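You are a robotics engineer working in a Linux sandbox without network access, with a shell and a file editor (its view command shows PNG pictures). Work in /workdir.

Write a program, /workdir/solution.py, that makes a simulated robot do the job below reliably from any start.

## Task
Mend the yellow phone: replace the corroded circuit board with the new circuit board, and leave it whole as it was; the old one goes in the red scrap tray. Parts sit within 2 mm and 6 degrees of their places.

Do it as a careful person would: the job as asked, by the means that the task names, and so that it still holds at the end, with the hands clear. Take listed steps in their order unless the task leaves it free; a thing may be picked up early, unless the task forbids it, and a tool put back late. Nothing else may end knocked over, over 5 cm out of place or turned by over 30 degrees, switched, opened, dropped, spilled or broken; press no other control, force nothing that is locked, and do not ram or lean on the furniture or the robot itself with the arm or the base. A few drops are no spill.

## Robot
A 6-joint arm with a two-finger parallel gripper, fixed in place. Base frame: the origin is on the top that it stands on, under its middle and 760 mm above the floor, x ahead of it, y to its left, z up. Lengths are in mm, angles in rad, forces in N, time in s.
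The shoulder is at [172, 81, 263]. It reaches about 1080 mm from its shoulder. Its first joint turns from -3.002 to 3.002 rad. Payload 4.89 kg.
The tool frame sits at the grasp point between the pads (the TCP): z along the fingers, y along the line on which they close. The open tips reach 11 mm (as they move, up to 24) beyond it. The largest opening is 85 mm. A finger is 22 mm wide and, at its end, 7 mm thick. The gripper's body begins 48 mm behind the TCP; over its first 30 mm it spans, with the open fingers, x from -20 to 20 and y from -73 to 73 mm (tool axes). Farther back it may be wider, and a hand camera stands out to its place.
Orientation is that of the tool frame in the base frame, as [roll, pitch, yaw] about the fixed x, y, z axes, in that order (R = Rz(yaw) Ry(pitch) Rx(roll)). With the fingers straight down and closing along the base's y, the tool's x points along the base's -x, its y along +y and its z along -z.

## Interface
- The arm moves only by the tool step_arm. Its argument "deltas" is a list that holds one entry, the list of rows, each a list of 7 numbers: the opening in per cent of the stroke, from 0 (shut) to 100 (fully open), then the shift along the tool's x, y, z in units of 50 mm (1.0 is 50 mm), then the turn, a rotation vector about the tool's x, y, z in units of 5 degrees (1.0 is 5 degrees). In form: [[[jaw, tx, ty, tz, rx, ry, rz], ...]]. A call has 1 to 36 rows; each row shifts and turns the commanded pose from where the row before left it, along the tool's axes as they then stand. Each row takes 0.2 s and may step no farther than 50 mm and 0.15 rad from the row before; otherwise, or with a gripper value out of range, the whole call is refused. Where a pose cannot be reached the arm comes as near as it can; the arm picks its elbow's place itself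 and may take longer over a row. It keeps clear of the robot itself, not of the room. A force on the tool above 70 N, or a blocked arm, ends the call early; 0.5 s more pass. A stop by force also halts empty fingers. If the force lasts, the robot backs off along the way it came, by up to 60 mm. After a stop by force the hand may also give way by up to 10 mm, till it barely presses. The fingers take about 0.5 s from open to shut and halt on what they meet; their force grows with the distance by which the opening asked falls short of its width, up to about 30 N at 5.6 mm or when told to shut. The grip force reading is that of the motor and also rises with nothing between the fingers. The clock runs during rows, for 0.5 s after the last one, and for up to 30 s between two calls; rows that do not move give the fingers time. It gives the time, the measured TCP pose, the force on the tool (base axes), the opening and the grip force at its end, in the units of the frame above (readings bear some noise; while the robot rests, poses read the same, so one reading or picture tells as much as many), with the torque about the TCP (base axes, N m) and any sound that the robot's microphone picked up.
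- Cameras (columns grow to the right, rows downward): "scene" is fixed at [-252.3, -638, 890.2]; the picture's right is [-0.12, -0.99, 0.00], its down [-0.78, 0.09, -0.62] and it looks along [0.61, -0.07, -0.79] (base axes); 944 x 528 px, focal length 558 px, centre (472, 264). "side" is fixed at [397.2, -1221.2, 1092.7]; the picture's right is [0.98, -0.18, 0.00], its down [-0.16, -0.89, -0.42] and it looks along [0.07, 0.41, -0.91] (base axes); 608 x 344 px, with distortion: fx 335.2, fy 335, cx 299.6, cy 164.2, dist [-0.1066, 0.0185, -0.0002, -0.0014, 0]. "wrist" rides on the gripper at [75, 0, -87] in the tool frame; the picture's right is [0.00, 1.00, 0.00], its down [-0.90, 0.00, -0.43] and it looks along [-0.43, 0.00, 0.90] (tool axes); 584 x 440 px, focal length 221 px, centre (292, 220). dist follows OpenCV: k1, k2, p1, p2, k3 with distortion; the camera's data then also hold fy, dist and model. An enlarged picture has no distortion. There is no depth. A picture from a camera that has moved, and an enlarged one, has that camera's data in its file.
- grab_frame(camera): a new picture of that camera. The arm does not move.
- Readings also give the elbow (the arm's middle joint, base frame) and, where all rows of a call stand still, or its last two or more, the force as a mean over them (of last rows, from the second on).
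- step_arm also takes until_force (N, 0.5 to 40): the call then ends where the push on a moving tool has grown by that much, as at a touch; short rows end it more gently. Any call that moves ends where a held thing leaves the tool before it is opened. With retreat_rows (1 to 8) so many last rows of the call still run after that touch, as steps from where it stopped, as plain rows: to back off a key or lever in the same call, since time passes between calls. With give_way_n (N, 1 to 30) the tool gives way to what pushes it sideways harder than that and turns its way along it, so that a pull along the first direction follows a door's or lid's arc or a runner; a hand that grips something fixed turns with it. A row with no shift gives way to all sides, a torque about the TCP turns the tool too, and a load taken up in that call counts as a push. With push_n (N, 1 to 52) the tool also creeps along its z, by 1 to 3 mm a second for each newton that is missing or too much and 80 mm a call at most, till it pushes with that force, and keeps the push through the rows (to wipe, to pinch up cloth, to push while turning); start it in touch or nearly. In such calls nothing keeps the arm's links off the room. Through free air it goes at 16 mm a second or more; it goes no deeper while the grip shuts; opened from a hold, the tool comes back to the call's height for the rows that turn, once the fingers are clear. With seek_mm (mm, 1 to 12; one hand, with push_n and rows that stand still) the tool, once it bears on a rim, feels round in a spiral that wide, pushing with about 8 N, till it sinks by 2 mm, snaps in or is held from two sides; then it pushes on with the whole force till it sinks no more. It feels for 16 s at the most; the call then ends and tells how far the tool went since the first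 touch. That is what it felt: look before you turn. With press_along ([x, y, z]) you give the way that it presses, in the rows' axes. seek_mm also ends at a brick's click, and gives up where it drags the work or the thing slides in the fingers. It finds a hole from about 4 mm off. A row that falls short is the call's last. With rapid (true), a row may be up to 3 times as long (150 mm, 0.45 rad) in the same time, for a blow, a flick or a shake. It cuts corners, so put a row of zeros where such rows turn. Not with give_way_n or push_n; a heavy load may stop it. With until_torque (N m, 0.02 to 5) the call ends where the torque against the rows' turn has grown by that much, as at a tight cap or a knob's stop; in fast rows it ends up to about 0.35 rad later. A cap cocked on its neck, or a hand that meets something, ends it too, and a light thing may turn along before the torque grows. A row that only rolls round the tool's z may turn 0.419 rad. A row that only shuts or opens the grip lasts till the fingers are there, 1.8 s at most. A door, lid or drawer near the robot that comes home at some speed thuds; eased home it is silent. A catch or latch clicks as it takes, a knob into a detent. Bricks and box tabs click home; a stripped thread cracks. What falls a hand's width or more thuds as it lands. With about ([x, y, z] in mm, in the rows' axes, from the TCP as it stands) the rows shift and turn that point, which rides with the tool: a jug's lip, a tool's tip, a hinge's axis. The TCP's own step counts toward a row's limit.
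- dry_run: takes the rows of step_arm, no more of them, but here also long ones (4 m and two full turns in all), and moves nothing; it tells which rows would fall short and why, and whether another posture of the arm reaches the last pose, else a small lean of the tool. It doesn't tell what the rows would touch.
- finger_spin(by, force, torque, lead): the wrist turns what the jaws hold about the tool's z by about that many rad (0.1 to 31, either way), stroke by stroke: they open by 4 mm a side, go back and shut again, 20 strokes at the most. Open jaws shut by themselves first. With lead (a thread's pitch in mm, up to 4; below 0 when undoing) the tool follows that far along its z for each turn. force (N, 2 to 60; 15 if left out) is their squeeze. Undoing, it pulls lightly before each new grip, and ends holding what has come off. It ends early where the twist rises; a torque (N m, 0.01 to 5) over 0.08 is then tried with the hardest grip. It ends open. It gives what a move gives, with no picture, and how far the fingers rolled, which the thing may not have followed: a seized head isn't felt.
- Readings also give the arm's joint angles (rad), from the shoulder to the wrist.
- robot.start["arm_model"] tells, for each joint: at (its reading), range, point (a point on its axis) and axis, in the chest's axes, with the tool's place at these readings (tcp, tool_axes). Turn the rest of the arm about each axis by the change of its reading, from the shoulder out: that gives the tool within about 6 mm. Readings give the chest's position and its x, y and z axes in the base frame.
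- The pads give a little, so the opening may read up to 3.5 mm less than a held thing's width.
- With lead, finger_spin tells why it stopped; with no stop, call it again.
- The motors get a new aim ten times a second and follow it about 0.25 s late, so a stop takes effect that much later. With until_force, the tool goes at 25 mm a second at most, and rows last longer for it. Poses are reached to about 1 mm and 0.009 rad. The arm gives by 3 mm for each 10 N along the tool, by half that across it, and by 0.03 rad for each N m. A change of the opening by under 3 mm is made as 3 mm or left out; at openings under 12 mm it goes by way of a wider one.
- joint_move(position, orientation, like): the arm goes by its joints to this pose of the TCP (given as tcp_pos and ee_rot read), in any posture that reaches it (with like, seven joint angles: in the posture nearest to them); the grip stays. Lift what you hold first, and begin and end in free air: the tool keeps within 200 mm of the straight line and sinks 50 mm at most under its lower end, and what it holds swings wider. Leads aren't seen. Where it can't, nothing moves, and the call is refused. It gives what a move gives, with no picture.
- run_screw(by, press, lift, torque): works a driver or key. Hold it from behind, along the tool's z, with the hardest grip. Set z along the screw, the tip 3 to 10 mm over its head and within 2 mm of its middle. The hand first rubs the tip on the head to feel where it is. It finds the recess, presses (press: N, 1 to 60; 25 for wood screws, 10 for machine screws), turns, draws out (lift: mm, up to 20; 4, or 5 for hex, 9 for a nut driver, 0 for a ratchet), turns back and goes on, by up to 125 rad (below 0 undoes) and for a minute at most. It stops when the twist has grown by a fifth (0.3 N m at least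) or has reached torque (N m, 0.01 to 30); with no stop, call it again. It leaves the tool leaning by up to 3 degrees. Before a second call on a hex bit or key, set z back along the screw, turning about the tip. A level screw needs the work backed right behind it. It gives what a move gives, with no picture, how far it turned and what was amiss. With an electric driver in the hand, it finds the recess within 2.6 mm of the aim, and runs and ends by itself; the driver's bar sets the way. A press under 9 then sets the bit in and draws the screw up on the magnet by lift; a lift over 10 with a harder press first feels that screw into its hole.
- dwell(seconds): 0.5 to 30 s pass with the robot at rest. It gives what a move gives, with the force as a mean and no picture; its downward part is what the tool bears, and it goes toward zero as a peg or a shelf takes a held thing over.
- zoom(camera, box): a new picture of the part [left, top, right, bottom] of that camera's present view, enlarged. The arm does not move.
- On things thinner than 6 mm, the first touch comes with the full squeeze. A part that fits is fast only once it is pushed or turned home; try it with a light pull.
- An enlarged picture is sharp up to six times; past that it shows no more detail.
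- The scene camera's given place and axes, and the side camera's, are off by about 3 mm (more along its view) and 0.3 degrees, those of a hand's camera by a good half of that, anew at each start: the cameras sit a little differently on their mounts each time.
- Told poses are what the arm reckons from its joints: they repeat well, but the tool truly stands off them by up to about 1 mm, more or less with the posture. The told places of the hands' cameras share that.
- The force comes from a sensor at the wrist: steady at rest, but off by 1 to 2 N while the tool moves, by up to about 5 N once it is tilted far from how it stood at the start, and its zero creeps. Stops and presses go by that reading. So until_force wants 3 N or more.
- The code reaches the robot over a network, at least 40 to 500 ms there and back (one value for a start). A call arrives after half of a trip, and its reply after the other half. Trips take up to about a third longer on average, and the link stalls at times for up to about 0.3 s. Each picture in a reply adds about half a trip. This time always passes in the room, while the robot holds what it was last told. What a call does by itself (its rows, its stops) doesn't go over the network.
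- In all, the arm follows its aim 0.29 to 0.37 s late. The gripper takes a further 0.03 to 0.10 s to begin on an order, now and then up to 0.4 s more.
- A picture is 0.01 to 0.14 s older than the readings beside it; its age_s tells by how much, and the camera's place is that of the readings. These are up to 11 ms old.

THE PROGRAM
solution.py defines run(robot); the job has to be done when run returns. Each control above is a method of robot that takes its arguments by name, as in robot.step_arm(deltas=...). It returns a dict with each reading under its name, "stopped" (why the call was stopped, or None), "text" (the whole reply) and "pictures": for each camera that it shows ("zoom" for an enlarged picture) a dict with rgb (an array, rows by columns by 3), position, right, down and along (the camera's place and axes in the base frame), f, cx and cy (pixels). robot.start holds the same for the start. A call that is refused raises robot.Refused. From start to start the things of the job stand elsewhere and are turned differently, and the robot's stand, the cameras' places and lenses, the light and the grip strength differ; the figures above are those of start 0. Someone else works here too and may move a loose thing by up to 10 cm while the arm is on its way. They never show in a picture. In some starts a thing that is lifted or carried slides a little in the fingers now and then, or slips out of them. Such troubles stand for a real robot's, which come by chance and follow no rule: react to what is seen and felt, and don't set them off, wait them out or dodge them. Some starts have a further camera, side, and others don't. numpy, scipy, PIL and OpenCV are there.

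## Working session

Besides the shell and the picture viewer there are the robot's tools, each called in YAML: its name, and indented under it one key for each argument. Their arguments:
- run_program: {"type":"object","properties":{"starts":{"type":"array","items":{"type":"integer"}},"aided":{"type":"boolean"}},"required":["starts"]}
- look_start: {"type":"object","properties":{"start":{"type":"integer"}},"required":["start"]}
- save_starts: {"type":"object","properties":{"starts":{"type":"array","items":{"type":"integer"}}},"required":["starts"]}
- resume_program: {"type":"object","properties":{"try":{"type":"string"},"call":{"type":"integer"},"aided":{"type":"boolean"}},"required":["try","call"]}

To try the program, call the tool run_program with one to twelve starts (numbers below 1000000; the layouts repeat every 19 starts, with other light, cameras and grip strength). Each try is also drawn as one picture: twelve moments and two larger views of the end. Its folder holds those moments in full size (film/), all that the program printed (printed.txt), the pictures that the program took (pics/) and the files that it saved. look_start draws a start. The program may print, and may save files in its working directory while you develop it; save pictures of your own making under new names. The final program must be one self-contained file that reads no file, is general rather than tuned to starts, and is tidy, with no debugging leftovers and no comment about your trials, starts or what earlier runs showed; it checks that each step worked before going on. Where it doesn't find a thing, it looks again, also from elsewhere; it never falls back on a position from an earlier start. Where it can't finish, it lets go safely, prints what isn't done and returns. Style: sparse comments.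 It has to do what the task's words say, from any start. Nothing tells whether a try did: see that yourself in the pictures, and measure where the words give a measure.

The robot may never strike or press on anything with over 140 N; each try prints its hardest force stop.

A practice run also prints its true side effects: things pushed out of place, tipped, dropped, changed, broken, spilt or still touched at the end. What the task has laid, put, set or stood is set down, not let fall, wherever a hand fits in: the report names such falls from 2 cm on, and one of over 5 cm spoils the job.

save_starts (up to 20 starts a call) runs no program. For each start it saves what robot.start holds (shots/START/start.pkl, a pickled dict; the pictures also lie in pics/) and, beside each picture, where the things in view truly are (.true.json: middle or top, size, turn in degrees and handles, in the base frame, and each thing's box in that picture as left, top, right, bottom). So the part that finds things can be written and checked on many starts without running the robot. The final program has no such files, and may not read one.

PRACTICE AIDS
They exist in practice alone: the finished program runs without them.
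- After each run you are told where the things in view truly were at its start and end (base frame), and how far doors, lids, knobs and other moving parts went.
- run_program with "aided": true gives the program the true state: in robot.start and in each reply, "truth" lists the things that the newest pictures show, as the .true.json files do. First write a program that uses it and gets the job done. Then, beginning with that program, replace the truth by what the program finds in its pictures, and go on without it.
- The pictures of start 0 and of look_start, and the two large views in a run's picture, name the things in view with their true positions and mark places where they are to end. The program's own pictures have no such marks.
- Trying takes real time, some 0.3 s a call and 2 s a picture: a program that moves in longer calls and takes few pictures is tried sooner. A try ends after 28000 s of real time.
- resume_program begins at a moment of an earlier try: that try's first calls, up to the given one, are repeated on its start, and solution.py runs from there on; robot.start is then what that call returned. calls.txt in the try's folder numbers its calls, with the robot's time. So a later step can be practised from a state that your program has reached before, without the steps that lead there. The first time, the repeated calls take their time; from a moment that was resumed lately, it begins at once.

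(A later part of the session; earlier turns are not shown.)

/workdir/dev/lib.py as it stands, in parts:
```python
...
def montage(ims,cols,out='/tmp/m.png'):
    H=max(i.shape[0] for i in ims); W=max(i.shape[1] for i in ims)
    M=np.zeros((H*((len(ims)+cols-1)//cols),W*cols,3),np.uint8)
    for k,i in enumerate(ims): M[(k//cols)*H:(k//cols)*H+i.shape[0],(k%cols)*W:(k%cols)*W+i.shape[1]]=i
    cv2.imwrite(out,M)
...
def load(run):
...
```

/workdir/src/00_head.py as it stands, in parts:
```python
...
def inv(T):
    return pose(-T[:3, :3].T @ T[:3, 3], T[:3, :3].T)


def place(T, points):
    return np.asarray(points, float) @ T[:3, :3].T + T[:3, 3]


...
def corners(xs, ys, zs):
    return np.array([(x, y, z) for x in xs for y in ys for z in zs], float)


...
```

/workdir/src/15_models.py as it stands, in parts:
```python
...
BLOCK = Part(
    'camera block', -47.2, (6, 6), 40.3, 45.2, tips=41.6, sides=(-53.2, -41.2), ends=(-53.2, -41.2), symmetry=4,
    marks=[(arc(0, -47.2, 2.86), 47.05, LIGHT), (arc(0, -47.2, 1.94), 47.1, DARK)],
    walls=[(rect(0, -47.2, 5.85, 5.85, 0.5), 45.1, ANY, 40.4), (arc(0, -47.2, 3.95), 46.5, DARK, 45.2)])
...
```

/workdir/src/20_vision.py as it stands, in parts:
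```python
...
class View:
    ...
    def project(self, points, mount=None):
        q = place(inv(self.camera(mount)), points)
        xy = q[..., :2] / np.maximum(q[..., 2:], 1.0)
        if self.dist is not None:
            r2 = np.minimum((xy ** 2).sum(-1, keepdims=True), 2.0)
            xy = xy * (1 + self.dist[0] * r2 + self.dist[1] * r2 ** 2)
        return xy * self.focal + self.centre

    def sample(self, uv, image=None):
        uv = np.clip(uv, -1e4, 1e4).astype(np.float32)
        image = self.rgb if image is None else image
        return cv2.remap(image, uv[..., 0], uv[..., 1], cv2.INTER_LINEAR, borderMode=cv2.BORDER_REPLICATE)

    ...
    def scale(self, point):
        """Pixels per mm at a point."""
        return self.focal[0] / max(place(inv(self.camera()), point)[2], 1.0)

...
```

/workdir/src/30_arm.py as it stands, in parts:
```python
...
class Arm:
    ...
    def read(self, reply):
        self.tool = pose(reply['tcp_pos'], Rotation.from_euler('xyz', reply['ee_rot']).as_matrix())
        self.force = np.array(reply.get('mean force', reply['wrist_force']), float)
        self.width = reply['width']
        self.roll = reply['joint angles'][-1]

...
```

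```bash
cd /workdir && cat src/40_job.py
```

```text
# ---------------------------------------------------------------- the job

class Slip(Exception):
    pass


class Job:
    def __init__(self, robot):
        self.robot, self.arm = robot, Arm(robot)
        self.bench = None
        self.inside = [OLD_BOARD, BLOCK, COVER, SPEAKER, BATTERY, SHELL]
        self.held = self.hold = self.span = None
        watch(self)  #dev

    @property
    def phone(self):
        return self.bench.where[CHASSIS]

    def dislike(self, hand, T=None):
        """Rates a hand pose by the wrist's range, also for where it would put the part at T into the phone."""
        barred = lambda hand: abs(wrap(self.arm.roll_at(hand))) > ROLL_LIMIT - 0.5 * lean_of(hand)
        at_seat = hand if T is None else self.phone @ inv(T) @ hand
        cramped = np.linalg.norm(place(hand, (0, 0, -240))[:2]) < 360
        return 100 * barred(hand) + 8 * cramped + 2 * barred(at_seat) + 0.2 * (1 - at_seat[:3, 0] @ self.phone[:3, 1])

    def upright(self, T, at):
        """An upright hand in the level frame of T, turned round if the wrist needs that."""
        hands = [level(T) @ flat(0, at[1], 0, yaw) @ pose((at[0], 0, at[2]), UPRIGHT) for yaw in (0, np.pi)]
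        return min(hands, key=lambda hand: self.dislike(hand, level(T)))

    def overhead(self, T, back, height):
        """An upright hand whose camera looks at the origin of T from `back` mm before the TCP."""
        return self.upright(T, (0, 0, height)) @ pose((-back, 0, 0))

    def go(self, target, opening=None):
        """Travels to above the target, with the hand and what it holds higher than all on the mat."""
        arm = self.arm
        opening = arm.opening if opening is None else opening
        points = hand_points(min(arm.width, opening))
        if self.held:
            points = np.vstack([hand_points(arm.width), place(self.hold, self.held.box)])
        safe = self.bench.highest(self.held) + max((points @ -T[2, :3]).max() for T in (arm.aim, target))
        for margin in (4, 6, 40):
            if arm.aim[2, 3] < safe + margin - 1:
                arm.lift(safe + margin - arm.aim[2, 3])
                self.check_grip()
            arm.opening = opening
            stopped = arm.travel(raised(target, max(0, safe + margin - target[2, 3])), safe + margin)
            self.check_grip()
            if not stopped:
                return
        raise Trouble('the arm met something on its way')

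    def check_grip(self):
        if self.held and (self.arm.lost or self.arm.width < self.span - 3.5):
            raise Slip

    # finding things

    def find_phone(self):
        arm, pictures, home = self.arm, self.robot.start['pictures'], self.arm.aim.copy()
        for swing in (0, 0.3, -0.3, 0.7, -0.7):
            if swing:
                arm.travel(flat(0, 0, 0, swing) @ home, home[2, 3])
                pictures = {name: self.robot.grab_frame(camera=name)['pictures'][name] for name in pictures}
            spots = sorted((spot for picture in pictures.values() for spot in yellow_spots(View(picture))), key=lambda s: -s[0])
            for _, spot in spots[:4]:
                arm.travel(pose(spot + (0, 0, 130) - 45 * arm.aim[:3, 0], arm.aim[:3, :3]), home[2, 3])
                view = arm.look(spot + corners((-110, 110), (-110, 110), (50,)))
                T, quality = search(SHELL, view, [flat(*spot)], 50, np.pi, (3, 3, 3, 0.003, 0.003, 0.1))
                note('phone', view, SHELL, T, quality)  #dev
                if quality > SEEN and self.calibrate(level(T)):
                    return
        raise Trouble('the yellow phone was not found')

    def calibrate(self, phone):
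        """Fixes the hand camera's mount and the phone's pose from three sides and a touch."""
        arm, sightings = self.arm, []
        self.bench = Bench(phone, self.inside)
        way = np.sign(wrap(arm.roll_at(phone @ pose(turn=UPRIGHT))))
        for yaw, back in ((way * np.pi, 48), (way * np.pi / 2, 62), (0, 48)):
            self.go(phone @ flat(0, 0, 0, yaw) @ pose((0, -back, 82), UPRIGHT))
            view = arm.look(SHELL.around(phone, 14))
            T, quality = search(SHELL, view, [phone], 15, 0.05, (3, 3, 3, 0.006, 0.006, 0.1))
            note('view', view, SHELL, T, quality)  #dev
            if quality > SEEN:
                sightings.append((view, T))
        if len(sightings) < 2 or quality < SEEN:
            return False
        self.go(self.upright(phone, (0, 5, 58 + tip_reach(30))), opening=30)
        if not arm.touch(raised(arm.aim, -18), step=1.5):
            return False
        arm.lift(-1.3)
        phone = raised(phone, arm.tool[2, 3] - tip_reach(arm.width) - SHELL.top - phone[2, 3])
        arm.lift(8)
        arm.mount[:], phone = reconcile(SHELL, sightings, phone)
        say('calib', phone[:3, 3], np.degrees(rotvec(phone)), arm.mount * (1, 1, 1, 1e3, 1e3, 1e3), [round(agreement(SHELL, [v], phone), 2) for v, _ in sightings])  #dev
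        self.bench = Bench(level(phone), self.inside)
        set_ref(self.phone)  #dev
        return True

    def survey(self):
        """Finds the new board, the tray and the free parts of the mat from above."""
        bench = self.bench
        best = {NEW_BOARD: (None, 0), TRAY: (None, 0)}
        for across in (0, -150, 150):
            self.go(self.overhead(self.phone @ flat(across, 0), 65, 250), opening=STROKE)
            for side in (-1, 1):
                middle = self.phone @ flat(side * 160 + across / 2, 0)
                view = self.arm.look(place(middle, corners((-170, 170), (-140, 140), (MAT,))))
                bench.add_view(view)
                for thing, foot in ((NEW_BOARD, RISER_TOP), (TRAY, MAT)):
                    found = search(thing, view, [raised(middle, foot - thing.foot)], 130, np.pi, LYING)
                    note('survey', view, thing, *found)  #dev
                    best[thing] = max(best[thing], found, key=lambda result: result[1])
            if best[NEW_BOARD][1] > SEEN and best[TRAY][1] > 0.35:
                bench.stand = bench.where[NEW_BOARD] = NEW_BOARD.laid(best[NEW_BOARD][0], self.phone[2, 3] + RISER_TOP)
                bench.where[TRAY] = TRAY.laid(best[TRAY][0], self.phone[2, 3] + MAT)
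                return
        raise Trouble('the new board and the scrap tray were not both found')

    def see(self, part, spread):
        """Looks for a part close to where it is believed to be."""
        T = self.bench.where[part]
        look, side = max(((look, side) for look, first in part.looks for side in part.alike(first)),
                         key=lambda pair: (T @ inv(pair[1]))[2, 2])
        view = self.arm.look(part.around(T, 12))
        T, quality = search(look, view, [T @ inv(side)], 10, 0.3, spread)
        note('see', view, look, T, quality)  #dev
        if quality > part.certain:
            self.bench.where[part] = self.bench.settled(look, T) @ side
        return quality > part.certain

    def find(self, part):
        T = self.bench.where[part]
        back, height = {CHASSIS: (40, 75), TRAY: (40, 130)}.get(part, (0, 0))
        self.go(self.overhead(flat(*place(T, part.centre)[:2], 0, yaw_of(T)), back, height), opening=min(part.width + 9, STROKE))
        if not self.see(part, LYING if part in (BLOCK, CHASSIS, TRAY) else FREE):
            self.hunt(part)

    def hunt(self, part):
        """Looks for a part that has fallen or been moved, ever more widely and from several sides."""
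        bench, last = self.bench, self.bench.where[part]
        centre = flat(*place(last, part.centre)[:2], self.phone[2, 3], yaw_of(self.phone))
        heading = wrap(yaw_of(last) - yaw_of(centre))
        for turn, reach, swing, leaning in ((0, 45, 0.8, True), (0, 120, np.pi, False),
                                            (np.pi / 2, 70, np.pi, True), (np.pi, 190, np.pi, False)):
            self.go(self.overhead(centre @ flat(0, 0, 0, turn), 70, 150), opening=STROKE)
            radius = min(reach, 5 * part.size)
            steps = np.linspace(radius - reach, reach - radius, int(np.ceil(reach / radius - 0.1)))
            finds = []
            for x, y, _ in corners(steps, steps, (0,)):
                window, half = centre @ flat(x, y), radius + part.size
                view = self.arm.look(place(window, corners((-half, half), (-half, half), (25,))))
                for look, side in part.looks:
                    stances = look.stances(heading, leaning)
                    found = scan(look, view, window @ flat(0, 0, 0, heading), radius, swing if look is part else np.pi, stances)
                    finds += [(quality - 0.6 * (look.certain - part.certain), view, look, side, T) for quality, T in found]
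                note('scan', view, *max(((look, T, quality) for quality, v, look, _, T in finds if v is view), key=lambda f: f[2], default=(None, None, 0)))  #dev
            tried = []
            for quality, view, look, side, T in sorted(finds, key=lambda find: -find[0]):
                if quality < 0.4 or len(tried) == 3:
                    break
                if all(other is not look or np.linalg.norm(look.apart(T, U)[0]) > 4 for other, U in tried):
                    tried.append((look, T))
                    if self.confirm(part, view, look, side, T, last):
                        return
        raise Trouble(f'the {part.name} was not found')

    def confirm(self, part, view, look, side, T, last):
        """Checks a sighting from nearer by and from the side, and that the part rests on something there."""
        bench, gauge = self.bench, self.bench.gauge(part)
        if part in BOARDS and np.linalg.norm(part.apart(T, bench.where[BOARDS[part is OLD_BOARD]])[0]) < 5:
            return False
        point = place(T, look.middle)
        ray = (point - view.eye()) / (view.eye() - point)[2]
        resting = T
        for _ in range(3):
            resting = pose(gauge(place(resting @ side, part.body)) * ray) @ resting
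        self.go(self.overhead(flat(*point[:2], 0, yaw_of(T)), 10, max(85, point[2] + 50)), opening=STROKE)
        second = self.arm.look(np.vstack([look.around(T, 12), look.around(resting, 12)]))
        guesses = [resting, T, pose(6 * ray) @ T, pose(-6 * ray) @ T]
        guesses += [turned(guess, look.middle, (0, 0, np.pi)) for guess in guesses if look is not part]
        near, quality = search(look, second, guesses, 12, 0.15, LOOSE)
        if near is None:
            return False
        seen = place(near, look.middle)
        T, _ = fit(look, [view, second], pose(crossing([(view.eye(), point), (second.eye(), seen)]) - seen) @ near, LOOSE)
        quality = [agreement(look, [v], T) for v in (view, second)]
        gap = gauge(place(T @ side, part.body))
        note('hunt', second, look, T, quality[1], (round(quality[0], 2), round(gap, 1)))  #dev
        rests = -4 < gap < 5 or part in (CHASSIS, TRAY) or (min(quality) > 0.85 and part is not BLOCK)
        if np.mean(quality) < look.certain or min(quality) < look.certain - 0.12 or not rests:
            return False
        bench.where[part] = min(part.alike(bench.settled(look, T) @ side), key=lambda T: part.apart(last, T)[1])
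        if part in self.inside and np.abs((place(bench.where[part], part.box) - place(self.phone, part.box))[:, 2]).max() > 2:
            self.inside.remove(part)
        return True

    def anchor(self):
        """Measures the phone's place anew by the topmost thing that is fixed in it."""
        where = self.bench.where
        for mark in (SHELL, COVER, OLD_BOARD, NEW_BOARD, CHASSIS):
            if mark in self.inside + [CHASSIS]:
                before = where[mark]
                self.find(mark)
                if mark in self.inside + [CHASSIS]:
                    shift = mark.laid(where[mark], 0) @ inv(mark.laid(before, 0))
                    say('anchor', mark.name, (inv(self.phone) @ shift @ self.phone)[:3, 3], np.degrees(yaw_of(shift)))  #dev
                    where[mark] = before
                    where.update({thing: shift @ where[thing] for thing in self.inside + [CHASSIS]})
                    return

    # handling things

    def plan(self, part):
        T = self.bench.where[part]
        if part in self.inside:
            hand = self.upright(T, (0, part.middle[1], part.tips + tip_reach(part.width)))
            return Grasp(hand, part.width, part.width + 9, True)
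        return best_grasp(part, T, self.bench.gauge(part), lambda hand: self.dislike(hand, T))

    def push(self, part):
        """Slides a part that the fingers cannot get round to where they can."""
        arm, T = self.arm, self.bench.where[part]
        push = best_push(part, T, self.bench.gauge(part), self.dislike)
        if push is None:
            raise Trouble(f'the {part.name} lies where it cannot be gripped')
        hand, opening, shift = push
        say('push', part.name, place(inv(self.phone), hand[:3, 3]), self.phone[:3, :3].T @ shift, loud=True)  #dev
        self.go(hand, opening=opening)
        if not arm.touch(raised(hand, 3), force=5, step=5):
            if arm.touch(raised(hand, -1.5)):
                arm.lift(-0.6)
            start = arm.tool[:3, 3]
            arm.touch(pose(shift + 3.5 * unit(shift)) @ arm.aim, force=12, step=4)
            self.bench.where[part] = pose(np.linalg.norm(arm.tool[:3, 3] - start) * unit(shift)) @ T
            arm.move(pose(-2 * unit(shift)) @ raised(arm.aim, 2))
        self.hunt(part)

    def work_loose(self):
        """Pulls lightly and twists a little, so that a clipped part comes off and the holder stays put."""
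        arm = self.arm
        start, pulled = arm.tool[2, 3], raised(arm.aim, 3.2)
        for twist in (0, 0.018, -0.018, 0.03, -0.03):
            arm.move(pulled @ flat(0, 0, 0, twist))
            say('pull', twist, arm.tool[2, 3] - start, arm.force[2], arm.heard)  #dev
            if 'pop' in arm.heard or arm.tool[2, 3] > start + 2:
                if twist:
                    arm.move(pulled)
                return True
        arm.move(raised(pulled, -3.2))
        return False

    def pick(self, part):
        arm, where = self.arm, self.bench.where
        for attempt in range(9):
            T, grasp = where[part], self.plan(part)
            if grasp is None:
                self.push(part)
                continue
            say('grasp', part.name, place(inv(T), grasp.hand[:3, 3]) - (0, part.middle[1], 0), np.degrees(rotvec(inv(pose(turn=UPRIGHT)) @ inv(T) @ grasp.hand)), grasp.opening, loud=not grasp.usual)  #dev
            self.go(grasp.hand @ pose((0, 0, -25)), opening=grasp.opening)
            if not self.see(part, LYING):
                if part in self.inside:
                    self.anchor()
                self.find(part)
                continue
            shift, turn = part.apart(T, where[part])
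            if np.linalg.norm(shift) > 3 or turn > 0.08:
                continue
            T, hand = where[part], pose(place(where[part], part.centre) - place(T, part.centre)) @ grasp.hand
            grasp = self.plan(part)
            if grasp is None or np.linalg.norm(rotvec(inv(hand) @ grasp.hand)) > 0.1 or abs(grasp.opening - arm.opening) > 0.1:
                continue
            hand = grasp.hand
            if lean_of(hand) > 0.1 and arm.touch(hand @ pose((0, 0, -25)), force=6, step=5):
                continue
            if arm.touch(hand, force=6, step=4) and np.linalg.norm(arm.tool[:3, 3] - hand[:3, 3]) > 1.5:
                say('blocked', part.name, (inv(hand) @ arm.tool)[:3, 3], loud=True)  #dev
                self.hunt(part)
                continue
            arm.lost, arm.heard = False, ''
            arm.grip(grasp.width - 8)
            if abs(arm.width - grasp.width) < 3:
                hold = pose((inv(arm.tool) @ hand)[:3, 3] * (1, 0, 1)) @ inv(hand) @ T
                if not (part.snaps and part in self.inside) or self.work_loose():
                    self.held, self.hold, self.span = part, hold, grasp.width
                    if self.lift_off(part):
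                        return
                    continue
            say('missed', part.name, arm.width, loud=True)  #dev
            arm.grip(grasp.opening)
            self.find(part)
        raise Trouble(f'the {part.name} could not be gripped')

    def lift_off(self, part):
        if part in self.inside:
            self.inside.remove(part)
        self.arm.lift(8, step=1.5)
        self.check_grip()
        return True

    def in_hand(self):
        """Measures how the held part sits between the fingers."""
        part = self.held
        self.check_grip()
        view = self.arm.look(part.around(self.arm.tool @ self.hold, 8))
        T = view.tool @ self.hold
        spread = (0.15, 3, 0.3, 0.01, 0.004, 0.01) if part is BLOCK else (0.15, 3, 1, 0.05, 0.04 if part in BOARDS else 0.004, 0.01)
        found, quality = search(part, view, [T], 8, 0.0, spread)
        if quality < 0.8:
            slid = [nudged(part, T, (0, 0, z, pitch, 0, 0)) for z in (0, -3) for pitch in (0, -0.15, 0.15, -0.35, 0.35)]
            found, quality = max((found, quality), search(part, view, slid, 10, 0.0, spread), key=lambda result: result[1])
        note('in hand', view, part, found, quality, ref=T)  #dev
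        if quality > 0.5:
            self.hold = inv(view.tool) @ turned(found, part.centre, (0, -rotvec(inv(T) @ found)[1], 0))
        return quality > 0.5

    def holds_well(self):
        """Whether the fingers are where the part's seat has room for them."""
        part, hand = self.held, inv(self.hold)
        tips = place(hand, corners((-11, 11), (0,), (tip_reach(part.width),)))
        return (abs(hand[0, 1]) > 0.99 and hand[2, 2] < -0.99 and tips[:, 2].min() > part.tips - (1.0 if part is BLOCK else 2.2)
                and abs(tips[:, 1].mean() - part.middle[1]) < 8 and self.dislike(self.phone @ hand) < 50)

    def release(self, extra):
        self.bench.where[self.held] = self.arm.tool @ self.hold
        self.held = None
        self.arm.grip(self.span + extra)

    def set_down(self, T, back_off=0):
        """Lowers the held part onto a flat surface; it is let go only if it lands at T's height."""
        arm, part = self.arm, self.held
        for attempt in range(2):
            hand = landing(part, T, self.hold, self.span, self.bench.gauge(part), self.dislike)
            if hand is None:
                return False
            self.go(hand)
            if not arm.touch(raised(hand, 3), force=5, step=5):
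                arm.touch(raised(hand, -12))
            self.check_grip()
            say('set down', part.name, arm.tool[2, 3] - hand[2, 3], np.degrees(tilt_of(hand @ self.hold)), np.degrees(lean_of(hand)))  #dev
            if arm.tool[2, 3] < hand[2, 3] + 2.5:
                if back_off:
                    arm.lift(back_off)
                self.release(4)
                self.bench.where[part] = part.laid(self.bench.where[part], T[2, 3] + part.foot)
                return True
            self.go(hand)
            self.in_hand()
        return False

    def park(self, part):
        taken = []
        for attempt in range(4):
            T = self.bench.stand if part is NEW_BOARD and not taken else self.bench.free_spot(part, taken)
            if self.set_down(T):
                return
            taken.append(T)
        raise Trouble(f'there is no room for the {part.name}')

    def lay_in_tray(self, part):
        where = self.bench.where
        for attempt in range(6):
            tray = where[TRAY]
            self.go(raised(level(tray) @ flat(0, 25 * (attempt % 3 - 1) * (attempt > 1)), 70 - part.foot) @ inv(self.hold))
            view = self.arm.look(TRAY.around(tray, 100), [part.around(self.arm.tool @ self.hold, 2)])
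            found, quality = search(TRAY, view, [tray], 110, 0.8, LYING)
            note('tray', view, TRAY, found, quality)  #dev
            if quality > TRAY.certain:
                where[TRAY] = TRAY.laid(found, self.phone[2, 3] + MAT)
                # Fingers opened at the tray's floor would wedge between its walls.
                if np.linalg.norm(found[:2, 3] - tray[:2, 3]) < 15 and self.set_down(raised(where[TRAY], TRAY_FLOOR - part.foot), 5):
                    return
        raise Trouble('the corroded board could not be laid in the tray')

    def seat(self, part):
        if part is BLOCK:
            return NEW_BOARD.laid(self.bench.where[NEW_BOARD], self.phone[2, 3] + NEW_BOARD.foot)
        return self.phone

    def insert(self, part):
        """Lowers the held part into its seat, or parks it if it will not go in as it is held."""
        arm, seat = self.arm, self.seat(part)
        if self.holds_well():
            self.go(seat @ inv(self.hold))
            arm.heard = ''
            for dx, dy in ((0, 0), (0, 0), (0, 0.7), (0, -0.7), (0.7, 0), (-0.7, 0)):
                if not (self.in_hand() and self.holds_well()):
                    break
                target = seat @ flat(dx, dy) @ inv(self.hold)
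                above = raised(target, 12 if part is SHELL else 7.5)
                arm.move(above, free=True)
                self.check_grip()
                touched = arm.touch(raised(target, -4))
                self.check_grip()
                arm.lift(-1.3)
                say('bear', part.name, (inv(seat) @ arm.tool @ self.hold)[:3, 3], arm.force, arm.heard)  #dev
                if not touched:
                    break
                if arm.tool[2, 3] - target[2, 3] < (2.8 if part.snaps or part in BOARDS else 1.2):
                    arm.move(arm.tool)
                    return self.release(7)
                arm.move(above)
        say('not inserted', part.name, loud=True)  #dev
        self.park(part)

    def press(self, part, along):
        """Presses a clipped part home with the shut fingertips."""
        arm = self.arm
        top = self.upright(self.bench.where[part], (0, part.middle[1] + along, part.top + tip_reach(0)))
        self.go(top, opening=0)
        arm.touch(raised(top, -4), step=1.5)
        start, bearing = arm.aim.copy(), arm.force[2]
        for depth in (3, 6, 8, 10, 12, 14, 16):
            arm.move(raised(start, -depth))
            say('press', depth, arm.tool[2, 3] - top[2, 3], arm.force[2] - bearing, arm.width, arm.heard)  #dev
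            if 'snap' in arm.heard or arm.force[2] - bearing > 36:
                break
        arm.move(raised(start, 6))

    # the steps

    def transfer(self, part, put):
        """Picks a part up, hands it to `put` and finds out where it has ended."""
        try:
            self.pick(part)
            put(part)
        except Slip:
            say('SLIP', part.name, loud=True)  #dev
            self.bench.where[part], self.held = self.arm.tool @ self.hold, None
            self.hunt(part)
        else:
            self.find(part)

    def repeat(self, part, put, done):
        for attempt in range(8):
            if done(part):
                return
            self.transfer(part, put)
        if not done(part):
            raise Trouble(f'the {part.name} did not stay where it was put')

    def lies_free(self, part):
        heights = place(self.bench.where[part], part.box)[::2, 2] - self.phone[2, 3]
        if np.abs(heights - (RISER_TOP if part is NEW_BOARD else MAT)).max() > 2:
            return False
        grasp = self.plan(part)
        return grasp is not None and grasp.usual

    def lies_in_tray(self, part):
        if part in self.inside:
            return False
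        self.find(TRAY)
        points = place(inv(self.bench.where[TRAY]) @ self.bench.where[part], part.box)
        return (np.abs(points) < (*TRAY.half, TRAY.top)).all()

    def sits(self, part, height):
        """Whether the part is over its seat and at most that far above it."""
        seat, T = self.seat(part), self.bench.where[part]
        shift, turn = part.apart(seat, T)
        say('sits', part.name, shift, np.degrees(turn))  #dev
        return np.linalg.norm(shift[:2]) < 1.7 and -1.5 < shift[2] < height and turn < min(0.08, 1.6 / part.size)

    def is_home(self, part):
        """Checks that a part is in its place, and presses it home if it clips."""
        if not part.snaps:
            return self.sits(part, 1.1)
        for along in (0, -0.4, 0.4):
            if not self.sits(part, 2.6):
                return False
            self.press(part, along * part.half[1])
            self.find(part)
            if self.sits(part, 1.1 if 'snap' in self.arm.heard else 0.5):
                return True
        return False

    def put_aside(self, part):
        self.repeat(part, self.park, self.lies_free)

    def scrap(self, part):
        if part not in self.inside:
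            self.find(part)
        self.repeat(part, self.lay_in_tray, self.lies_in_tray)

    def install(self, part):
        if not self.inside:
            self.anchor()
        for attempt in range(7):
            self.transfer(part, self.insert)
            if self.is_home(part):
                self.inside.append(part)
                return
            if self.sits(part, 2.6):
                self.inside.append(part)
            self.put_aside(part)
            self.anchor()
            if self.inside and not self.inside[-1].snaps:
                below = self.inside[-1]
                self.find(below)
                if not self.is_home(below):
                    self.inside = [other for other in self.inside if other is not below]
                    self.install(below)
        raise Trouble(f'the {part.name} would not go in')

    def leave(self):
        """Sets down what is still held and lifts the hand clear."""
        if self.held:
            try:
                self.park(self.held)
            except (Trouble, Slip):
                self.arm.touch(raised(self.arm.aim, -90), step=3)
                self.release(4)
        self.arm.lift(80)


def run(robot):
    job = Job(robot)
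    steps = [('find the phone', job.find_phone, ()), ('find the new board and the tray', job.survey, ())]
    steps += [(f'take out the {part.name}', job.put_aside, (part,)) for part in (SHELL, BATTERY, SPEAKER, COVER, BLOCK)]
    steps += [('put the corroded board in the tray', job.scrap, (OLD_BOARD,))]
    steps += [(f'fit the {part.name}', job.install, (part,)) for part in (NEW_BOARD, BLOCK, COVER, SPEAKER, BATTERY, SHELL)]
    steps += [('check the tray', job.scrap, (OLD_BOARD,))]
    steps = steps[SKIP:]  #dev
    try:
        while steps:
            steps[0][1](*steps[0][2])
            steps.pop(0)
        print('The phone is mended.')
    except (Trouble, robot.Refused) as trouble:
        print(f'Stopped: {trouble}. Not done:', '; '.join(name for name, _, _ in steps))
        note('end', job.arm.look(), None, None, 0)  #dev
    finally:  #dev
        dump()  #dev
    job.leave()
```

```bash
cd /workdir && cat dev/build.py dev/devlog.py dev/lib.py dev/show.py dev/raw.py dev/ed.py dev/x1.py; cat /tmp/t3.py
```

```text
import glob,sys,re,pickle
src=''.join(open(f).read() for f in sorted(glob.glob('/workdir/src/*.py')))
if 'final' in sys.argv:
    src=''.join(l for l in src.splitlines(True) if not l.rstrip().endswith('#dev')).rstrip()+'\n'
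else:
    src+=open('/workdir/dev/devlog.py').read()
for f in sys.argv[1:]:
    if f.endswith('.py'): src+='\n\n'+open(f).read()
    if ':' in f:
        r,i=f.split(':'); d=glob.glob(f'/workdir/runs/{r}*')[0]
        e=pickle.load(open(d+'/log.pkl','rb'))[int(i)]
        src+=f"\n\nSTATE = {e['state']!r}\n"; print('resume',d[9:],'call',e['call'])
compile(src,'solution','exec')
open('/workdir/solution.py','w').write(src)
print(len(src.splitlines()),'lines')


import pickle
SKIP = 0
np.set_printoptions(precision=2, suppress=True, linewidth=170)
LOG, TRACE, REF, NOW, JOB = [], [], [np.eye(4)], [0, 0], [None]


def set_ref(T):
    REF[0] = T


def say(*a, loud=False):
    text = ' '.join(f'{v:.2f}' if isinstance(v, (float, np.floating)) else str(v) for v in a)
    if loud: print(f'{NOW[0]:.0f}', text)
    TRACE.append(f'## {NOW[0]:.0f} c{NOW[1]} ' + text)


def trace(r, options):
    NOW[0] = r['t']
    p = place(inv(REF[0]), r['tcp_pos'])
    TRACE.append(f"{r['t']} c{NOW[1]} {p} {r['ee_rot']} F{r['wrist_force']} M{r['wrist_torque']} w{r['width']} g{r['gripper_force']} {options or ''} {(r['stopped'] or '')[:60]} {r.get('heard', '')} |J{r['joint angles']}")
    if r['stopped'] and 'as was asked' not in r['stopped']: say('STOP', p, r['stopped'][:70], loud=True)
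    if 'thud' in str(r.get('heard', '')): say('HEARD', r['heard'], loud=True)


def snapshot():
    job = JOB[0]
    name = lambda v: ('PART', v.name) if isinstance(v, Part) else v
    def enc(v):
        if isinstance(v, dict): return {name(k): enc(x) for k, x in v.items()}
        if isinstance(v, (list, set)): return type(v)(enc(x) for x in v)
        if isinstance(v, np.ndarray): return v.copy()
        if isinstance(v, Bench): return {'BENCH': enc({k: x for k, x in vars(v).items() if k not in 'xy'})}
        return name(v)
    import zlib
    return zlib.compress(pickle.dumps(({k: enc(v) for k, v in vars(job).items() if k not in ('robot', 'arm')},
            {k: enc(v) for k, v in vars(job.arm).items() if k != 'robot'})))


def restore(robot, blob):
    import zlib
    a, b = pickle.loads(zlib.decompress(blob))
    parts = {p.name: p for p in globals().values() if isinstance(p, Part)}
    name = lambda v: parts[v[1]] if isinstance(v, tuple) and len(v) == 2 and isinstance(v[0], str) and v[0] == 'PART' else v
    def dec(v):
        if isinstance(v, dict) and 'BENCH' in v:
            bench = Bench(np.eye(4), []); vars(bench).update(dec(v['BENCH'])); return bench
        if isinstance(v, dict): return {name(k): dec(x) for k, x in v.items()}
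        if isinstance(v, (list, set)): return type(v)(dec(x) for x in v)
        return name(v)
    if 'wrist' not in robot.start.get('pictures', {}):
        robot.start['pictures'] = robot.grab_frame(camera='wrist')['pictures']
    job = Job(robot)
    vars(job).update({k: dec(v) for k, v in a.items()})
    vars(job.arm).update({k: dec(v) for k, v in b.items()})
    set_ref(job.phone)
    return job


class Counted:
    def __init__(self, robot):
        self._r = robot
    def __getattr__(self, k):
        v = getattr(self._r, k)
        if k in ('step_arm', 'zoom', 'grab_frame', 'dwell', 'dry_run', 'joint_move'):
            def f(**kw):
                NOW[1] += 1
                return v(**kw)
            return f
        return v


def watch(job):
    JOB[0] = job
    job.robot = job.arm.robot = Counted(job.robot)


def note(tag, view, part, T, q, extra='', ref=None, loud=False):
    text = ''
    if T is not None:
        D = inv(REF[0] if ref is None else ref) @ T
        text = f"{np.round(place(D, part.middle) - (part.middle if ref is not None or tag == 'placed' else 0), 1)} r{np.round(np.degrees(rotvec(D)), 1)}"
    say(f'[{len(LOG)}]', tag, part and part.name, text, float(q), extra, loud=loud or tag in ('hunt',))
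    LOG.append(dict(tag=tag, rgb=view.rgb.astype(np.uint8), clear=np.packbits(view.clear), told=view.told, focal=view.focal, centre=view.centre, dist=view.dist,
                    mount=view.mount.copy(), tool=getattr(view, 'tool', None), part=part and part.name, T=T, q=q, phone=REF[0], call=NOW[1], state=snapshot()))


def dump():
    pickle.dump(LOG, open('log.pkl', 'wb'))
    open('trace.txt', 'w').write('\n'.join(TRACE))
import glob,pickle,sys,time
src=''.join(open(f).read() for f in sorted(glob.glob('/workdir/src/*.py')))
exec(compile(src,'src','exec'))
np.set_printoptions(precision=2,suppress=True,linewidth=170)
def desc(T,part=None,ref=np.eye(4)):
    D=inv(ref)@T
    p=D[:3,3] if part is None else place(D,part.middle)
    return f"{np.round(p,2)} rot {np.round(np.degrees(rotvec(D)),1)}"
def overlay(view,items):
    im=view.rgb.astype(np.uint8)[:,:,::-1].copy()
    im[view.clear==0]//=2
    for part,T,col in items:
        if T is None: continue
        e=Edges(view,part,T,.9)
        uv=view.project(place(T,e.points))
        good=e.found&(np.abs(e.offset)<2.2*e.sigma+.1)
        for p,g in zip(uv,good): cv2.circle(im,tuple(int(round(v*8)) for v in p),8,col if g else (0,0,255),-1,cv2.LINE_AA,3)
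    return im
def montage(ims,cols,out='/tmp/m.png'):
    H=max(i.shape[0] for i in ims); W=max(i.shape[1] for i in ims)
    M=np.zeros((H*((len(ims)+cols-1)//cols),W*cols,3),np.uint8)
    for k,i in enumerate(ims): M[(k//cols)*H:(k//cols)*H+i.shape[0],(k%cols)*W:(k%cols)*W+i.shape[1]]=i
    cv2.imwrite(out,M)
PARTS={p.name:p for p in globals().values() if isinstance(p,Part)}
def load(run):
    d=glob.glob(f'/workdir/runs/{run}'+('' if run.endswith('/') else '*'))[0]
    L=pickle.load(open(d+'/log.pkl','rb'))
    for e in L:
        v=View.__new__(View); v.rgb=e['rgb'].astype(np.float32)
        v.clear=np.unpackbits(e['clear'])[:v.rgb.shape[0]*v.rgb.shape[1]].reshape(v.rgb.shape[:2])
        for k in('told','focal','centre','dist','mount','tool'): setattr(v,k,e[k])
        e['view']=v; e['part']=PARTS.get(e['part'])
    return L
exec(open('/workdir/dev/lib.py').read())
L=load(sys.argv[1]); ims=[]
for i in map(int,sys.argv[3:]):
    e=L[i]; im=overlay(e['view'],[(e['part'],e['T'],(0,255,0))])
    cv2.putText(im,f"{i} {e['tag']} {e['q']:.2f}",(4,14),0,.5,(0,255,255),1); ims.append(im)
montage(ims,int(sys.argv[2]))
exec(open('/workdir/dev/lib.py').read())
L=load(sys.argv[1]); ims=[]
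for i in map(int,sys.argv[3:]):
    e=L[i]; im=e['rgb'][:,:,::-1].copy()
    cv2.putText(im,f"{i} {e['tag']}",(4,14),0,.5,(0,255,255),1); ims.append(im)
montage(ims,int(sys.argv[2]))
def edit(p,*pairs):
    s=open('/workdir/'+p).read()
    for a,b in zip(pairs[::2],pairs[1::2]):
        assert a in s,a
        s=s.replace(a,b)
    open('/workdir/'+p,'w').write(s)
def run(robot):
    job = restore(robot, STATE); arm = job.arm; b = job.bench
    def photos(T):
        c = flat(*place(T, BLOCK.centre)[:2], job.phone[2, 3], yaw_of(job.phone))
        for yaw, back, h in ((0, 70, 150), (0, 10, 85), (np.pi / 2, 10, 85), (-np.pi/2, 10, 85), (np.pi, 10, 85)):
            job.go(job.overhead(c @ flat(0, 0, 0, yaw), back, h) if yaw != np.pi else c @ flat(0,0,0,yaw) @ pose((0,-10,85), UPRIGHT), opening=STROKE)
            r = 53 if h > 100 else 22
            note('photo', arm.look(place(c, corners((-r, r), (-r, r), (12,)))), BLOCK, T, 0)
    try:
        job.pick(BLOCK)
        spot = job.phone @ flat(-150, -88 + 47.2, MAT - BLOCK.foot)
        job.set_down(spot); job.find(BLOCK)
        for k in range(2):
            T = b.where[BLOCK]
            c = place(T, BLOCK.centre); top = place(T, BLOCK.box)[:, 2].max()
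            base = flat(c[0], c[1], c[2], yaw_of(job.phone) + np.pi) @ pose(turn=UPRIGHT)
            hand = base @ pose(turn=(0, -0.7, 0)) @ pose((0, 0, -tip_reach(12)))
            best = None
            for dx in np.arange(-9, 9.1, 1):
                h = hand @ pose((dx, 0, 0))
                h = h @ pose((0, 0, (b.gauge(BLOCK)(place(h, hand_points(12)[:21])) - 0.8) / np.cos(0.7)))
                p = place(inv(h) @ T, BLOCK.body); bite = ((abs(p[:, 0]) < 11) & (p[:, 2] < tip_reach(12) - 1.2)).mean()
                if best is None or bite > best[0]: best = bite, h
            hand = best[1]; say('bite', best[0], loud=True)
            job.go(hand @ pose((0, 0, -25)), opening=21)
            arm.touch(hand @ pose((0, 0, -25)), force=6, step=5); arm.touch(hand, force=6, step=4)
            arm.lost = False; arm.grip(4); say('w', arm.width, loud=True)
            job.held, job.hold, job.span = BLOCK, inv(arm.tool) @ T, 12
            arm.lift(8, step=1.5)
            h = turned(hand, place(job.hold, BLOCK.centre), (0, 1.4, 0))
            low = min(place(h @ job.hold, BLOCK.box)[:, 2].min(), place(h, hand_points(12))[:, 2].min())
            h = raised(h, job.phone[2, 3] + MAT - low)
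            job.go(h); arm.touch(raised(h, 3), force=5, step=5); arm.touch(raised(h, -6))
            job.release(4)
            T = b.where[BLOCK]; say('let go', place(inv(job.phone) @ T, BLOCK.centre), np.degrees(rotvec(inv(job.phone) @ T)), loud=True)
            T = turned(T, BLOCK.centre, inv(job.hold)[:3, 1] * (np.pi / 2 - 1.4))
            b.where[BLOCK] = raised(T, job.phone[2, 3] + MAT - place(T, BLOCK.box)[:, 2].min() + 1.9 * k)
            photos(b.where[BLOCK])
    finally:
        dump()
exec(open('/workdir/dev/lib.py').read())
ims=[]
for run,i,c,r in (('026_start4',2,(-150,-85),45),('026_start4',3,(-150,-85),15),('026_start4',4,(-150,-85),15),('026_start4',6,(-150,-85),15),('022_start17',21,(-66,-82),45),('022_start17',21,(0,0),45)):
    e=load(run)[i]; v=e['view']; P=e['phone']; items=[]
    for look,side in BLOCK.looks:
        t=time.time(); f=sorted(scan(look,v,P@flat(*c),r,np.pi,look.stances(0,True)),key=lambda f:-f[0])
        print(run,i,look.name,[f"{q:.2f} {desc(T,look,P)}" for q,T in f[:2]],round(time.time()-t,1))
        if look.top==12 and f: items.append((look,f[0][1],(0,255,0)))
    ims.append(overlay(v,items))
montage(ims,3)
```

```bash
cd /workdir && python dev/raw.py 026_start4 3 2 3 4 5 6 7 && python dev/build.py
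```

```text
1432 lines
```

View /tmp/m.png

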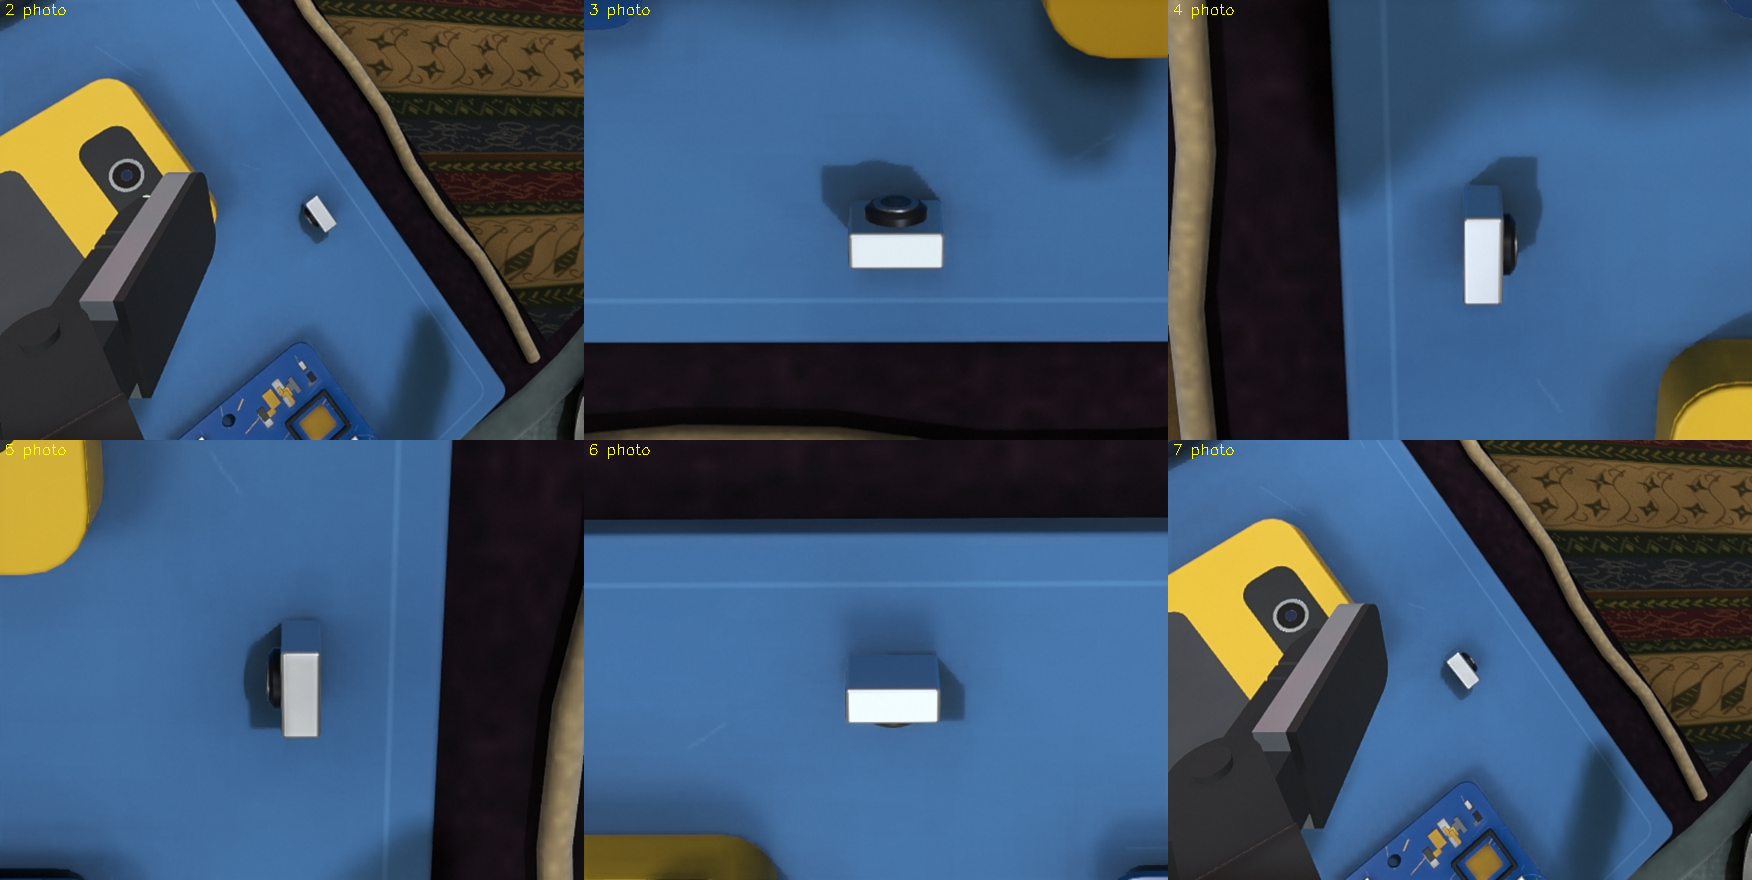

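```bash
cd /workdir && cat > /tmp/t4.py <<'E'
exec(open('/workdir/dev/lib.py').read())
ims=[]
for d in sorted(glob.glob('/workdir/runs/022_*'))+sorted(glob.glob('/workdir/runs/015_*')):
    try: L=load(d.split('/')[-1]+'/')
    except Exception as ex: print(d,ex); continue
    es=[e for e in L if e['part'] is BLOCK and e['T'] is not None and e['q']>0.7 and (inv(e['phone'])@e['T'])[2,3]<-20]
    if not es: continue
    e=es[0]; v=e['view']; T=e['T']
    c=v.project(place(T,BLOCK.middle)); s=v.scale(place(T,BLOCK.middle))
    ins=v.sample(v.project(place(T,BLOCK.middle+corners((-4.7,4.7),(-4.7,4.7),(0,))))[None])[0].mean(0)
    out=v.sample(v.project(place(T,BLOCK.middle+corners((-11,11),(-11,11),(-5,))))[None])[0].mean(0)
    print(d[-12:],ins,out)
    r=int(16*s); x,y=map(int,c); crop=e['rgb'][max(y-r,0):y+r,max(x-r,0):x+r,::-1]
    ims.append(cv2.resize(crop,(200,200)))
montage(ims,6)
E
python /tmp/t4.py
```

```text
s/022_start0 [237.16 236.65 245.76] [ 52.89  81.86 121.69]
s/022_start1 [254.83 254.81 254.81] [ 77.13 109.78 154.59]
/022_start10 [247.98 251.31 250.56] [ 71.47 112.99 162.08]
/022_start11 [209.82 213.88 228.59] [ 44.09  73.22 112.  ]
/022_start12 [254.51 254.   254.22] [ 61.19 106.27 161.75]
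/022_start13 [255.   250.66 246.82] [145.61 139.17 137.3 ]
/022_start14 [255.   255.   254.79] [ 61.14 104.32 150.03]
/022_start15 [254.21 254.49 254.59] [ 61.26  97.49 145.24]
/022_start16 [253.87 254.94 254.95] [ 63.68  97.75 146.14]
/022_start18 [252.72 253.5  254.02] [ 63.45 101.07 143.44]
s/022_start2 [237.7  241.05 242.64] [ 61.53  98.61 143.91]
s/015_start4 [247.06 253.86 254.46] [116.99 117.09 112.3 ]
s/015_start5 [234.2  239.29 246.92] [ 65.72 101.42 143.3 ]
s/015_start6 [254.46 254.76 254.69] [ 72.6  116.78 173.  ]
s/015_start7 [253.55 252.54 254.19] [ 70.83 108.24 155.29]
s/015_start9 [253.44 253.99 253.45] [ 66.12 105.08 145.77]
```

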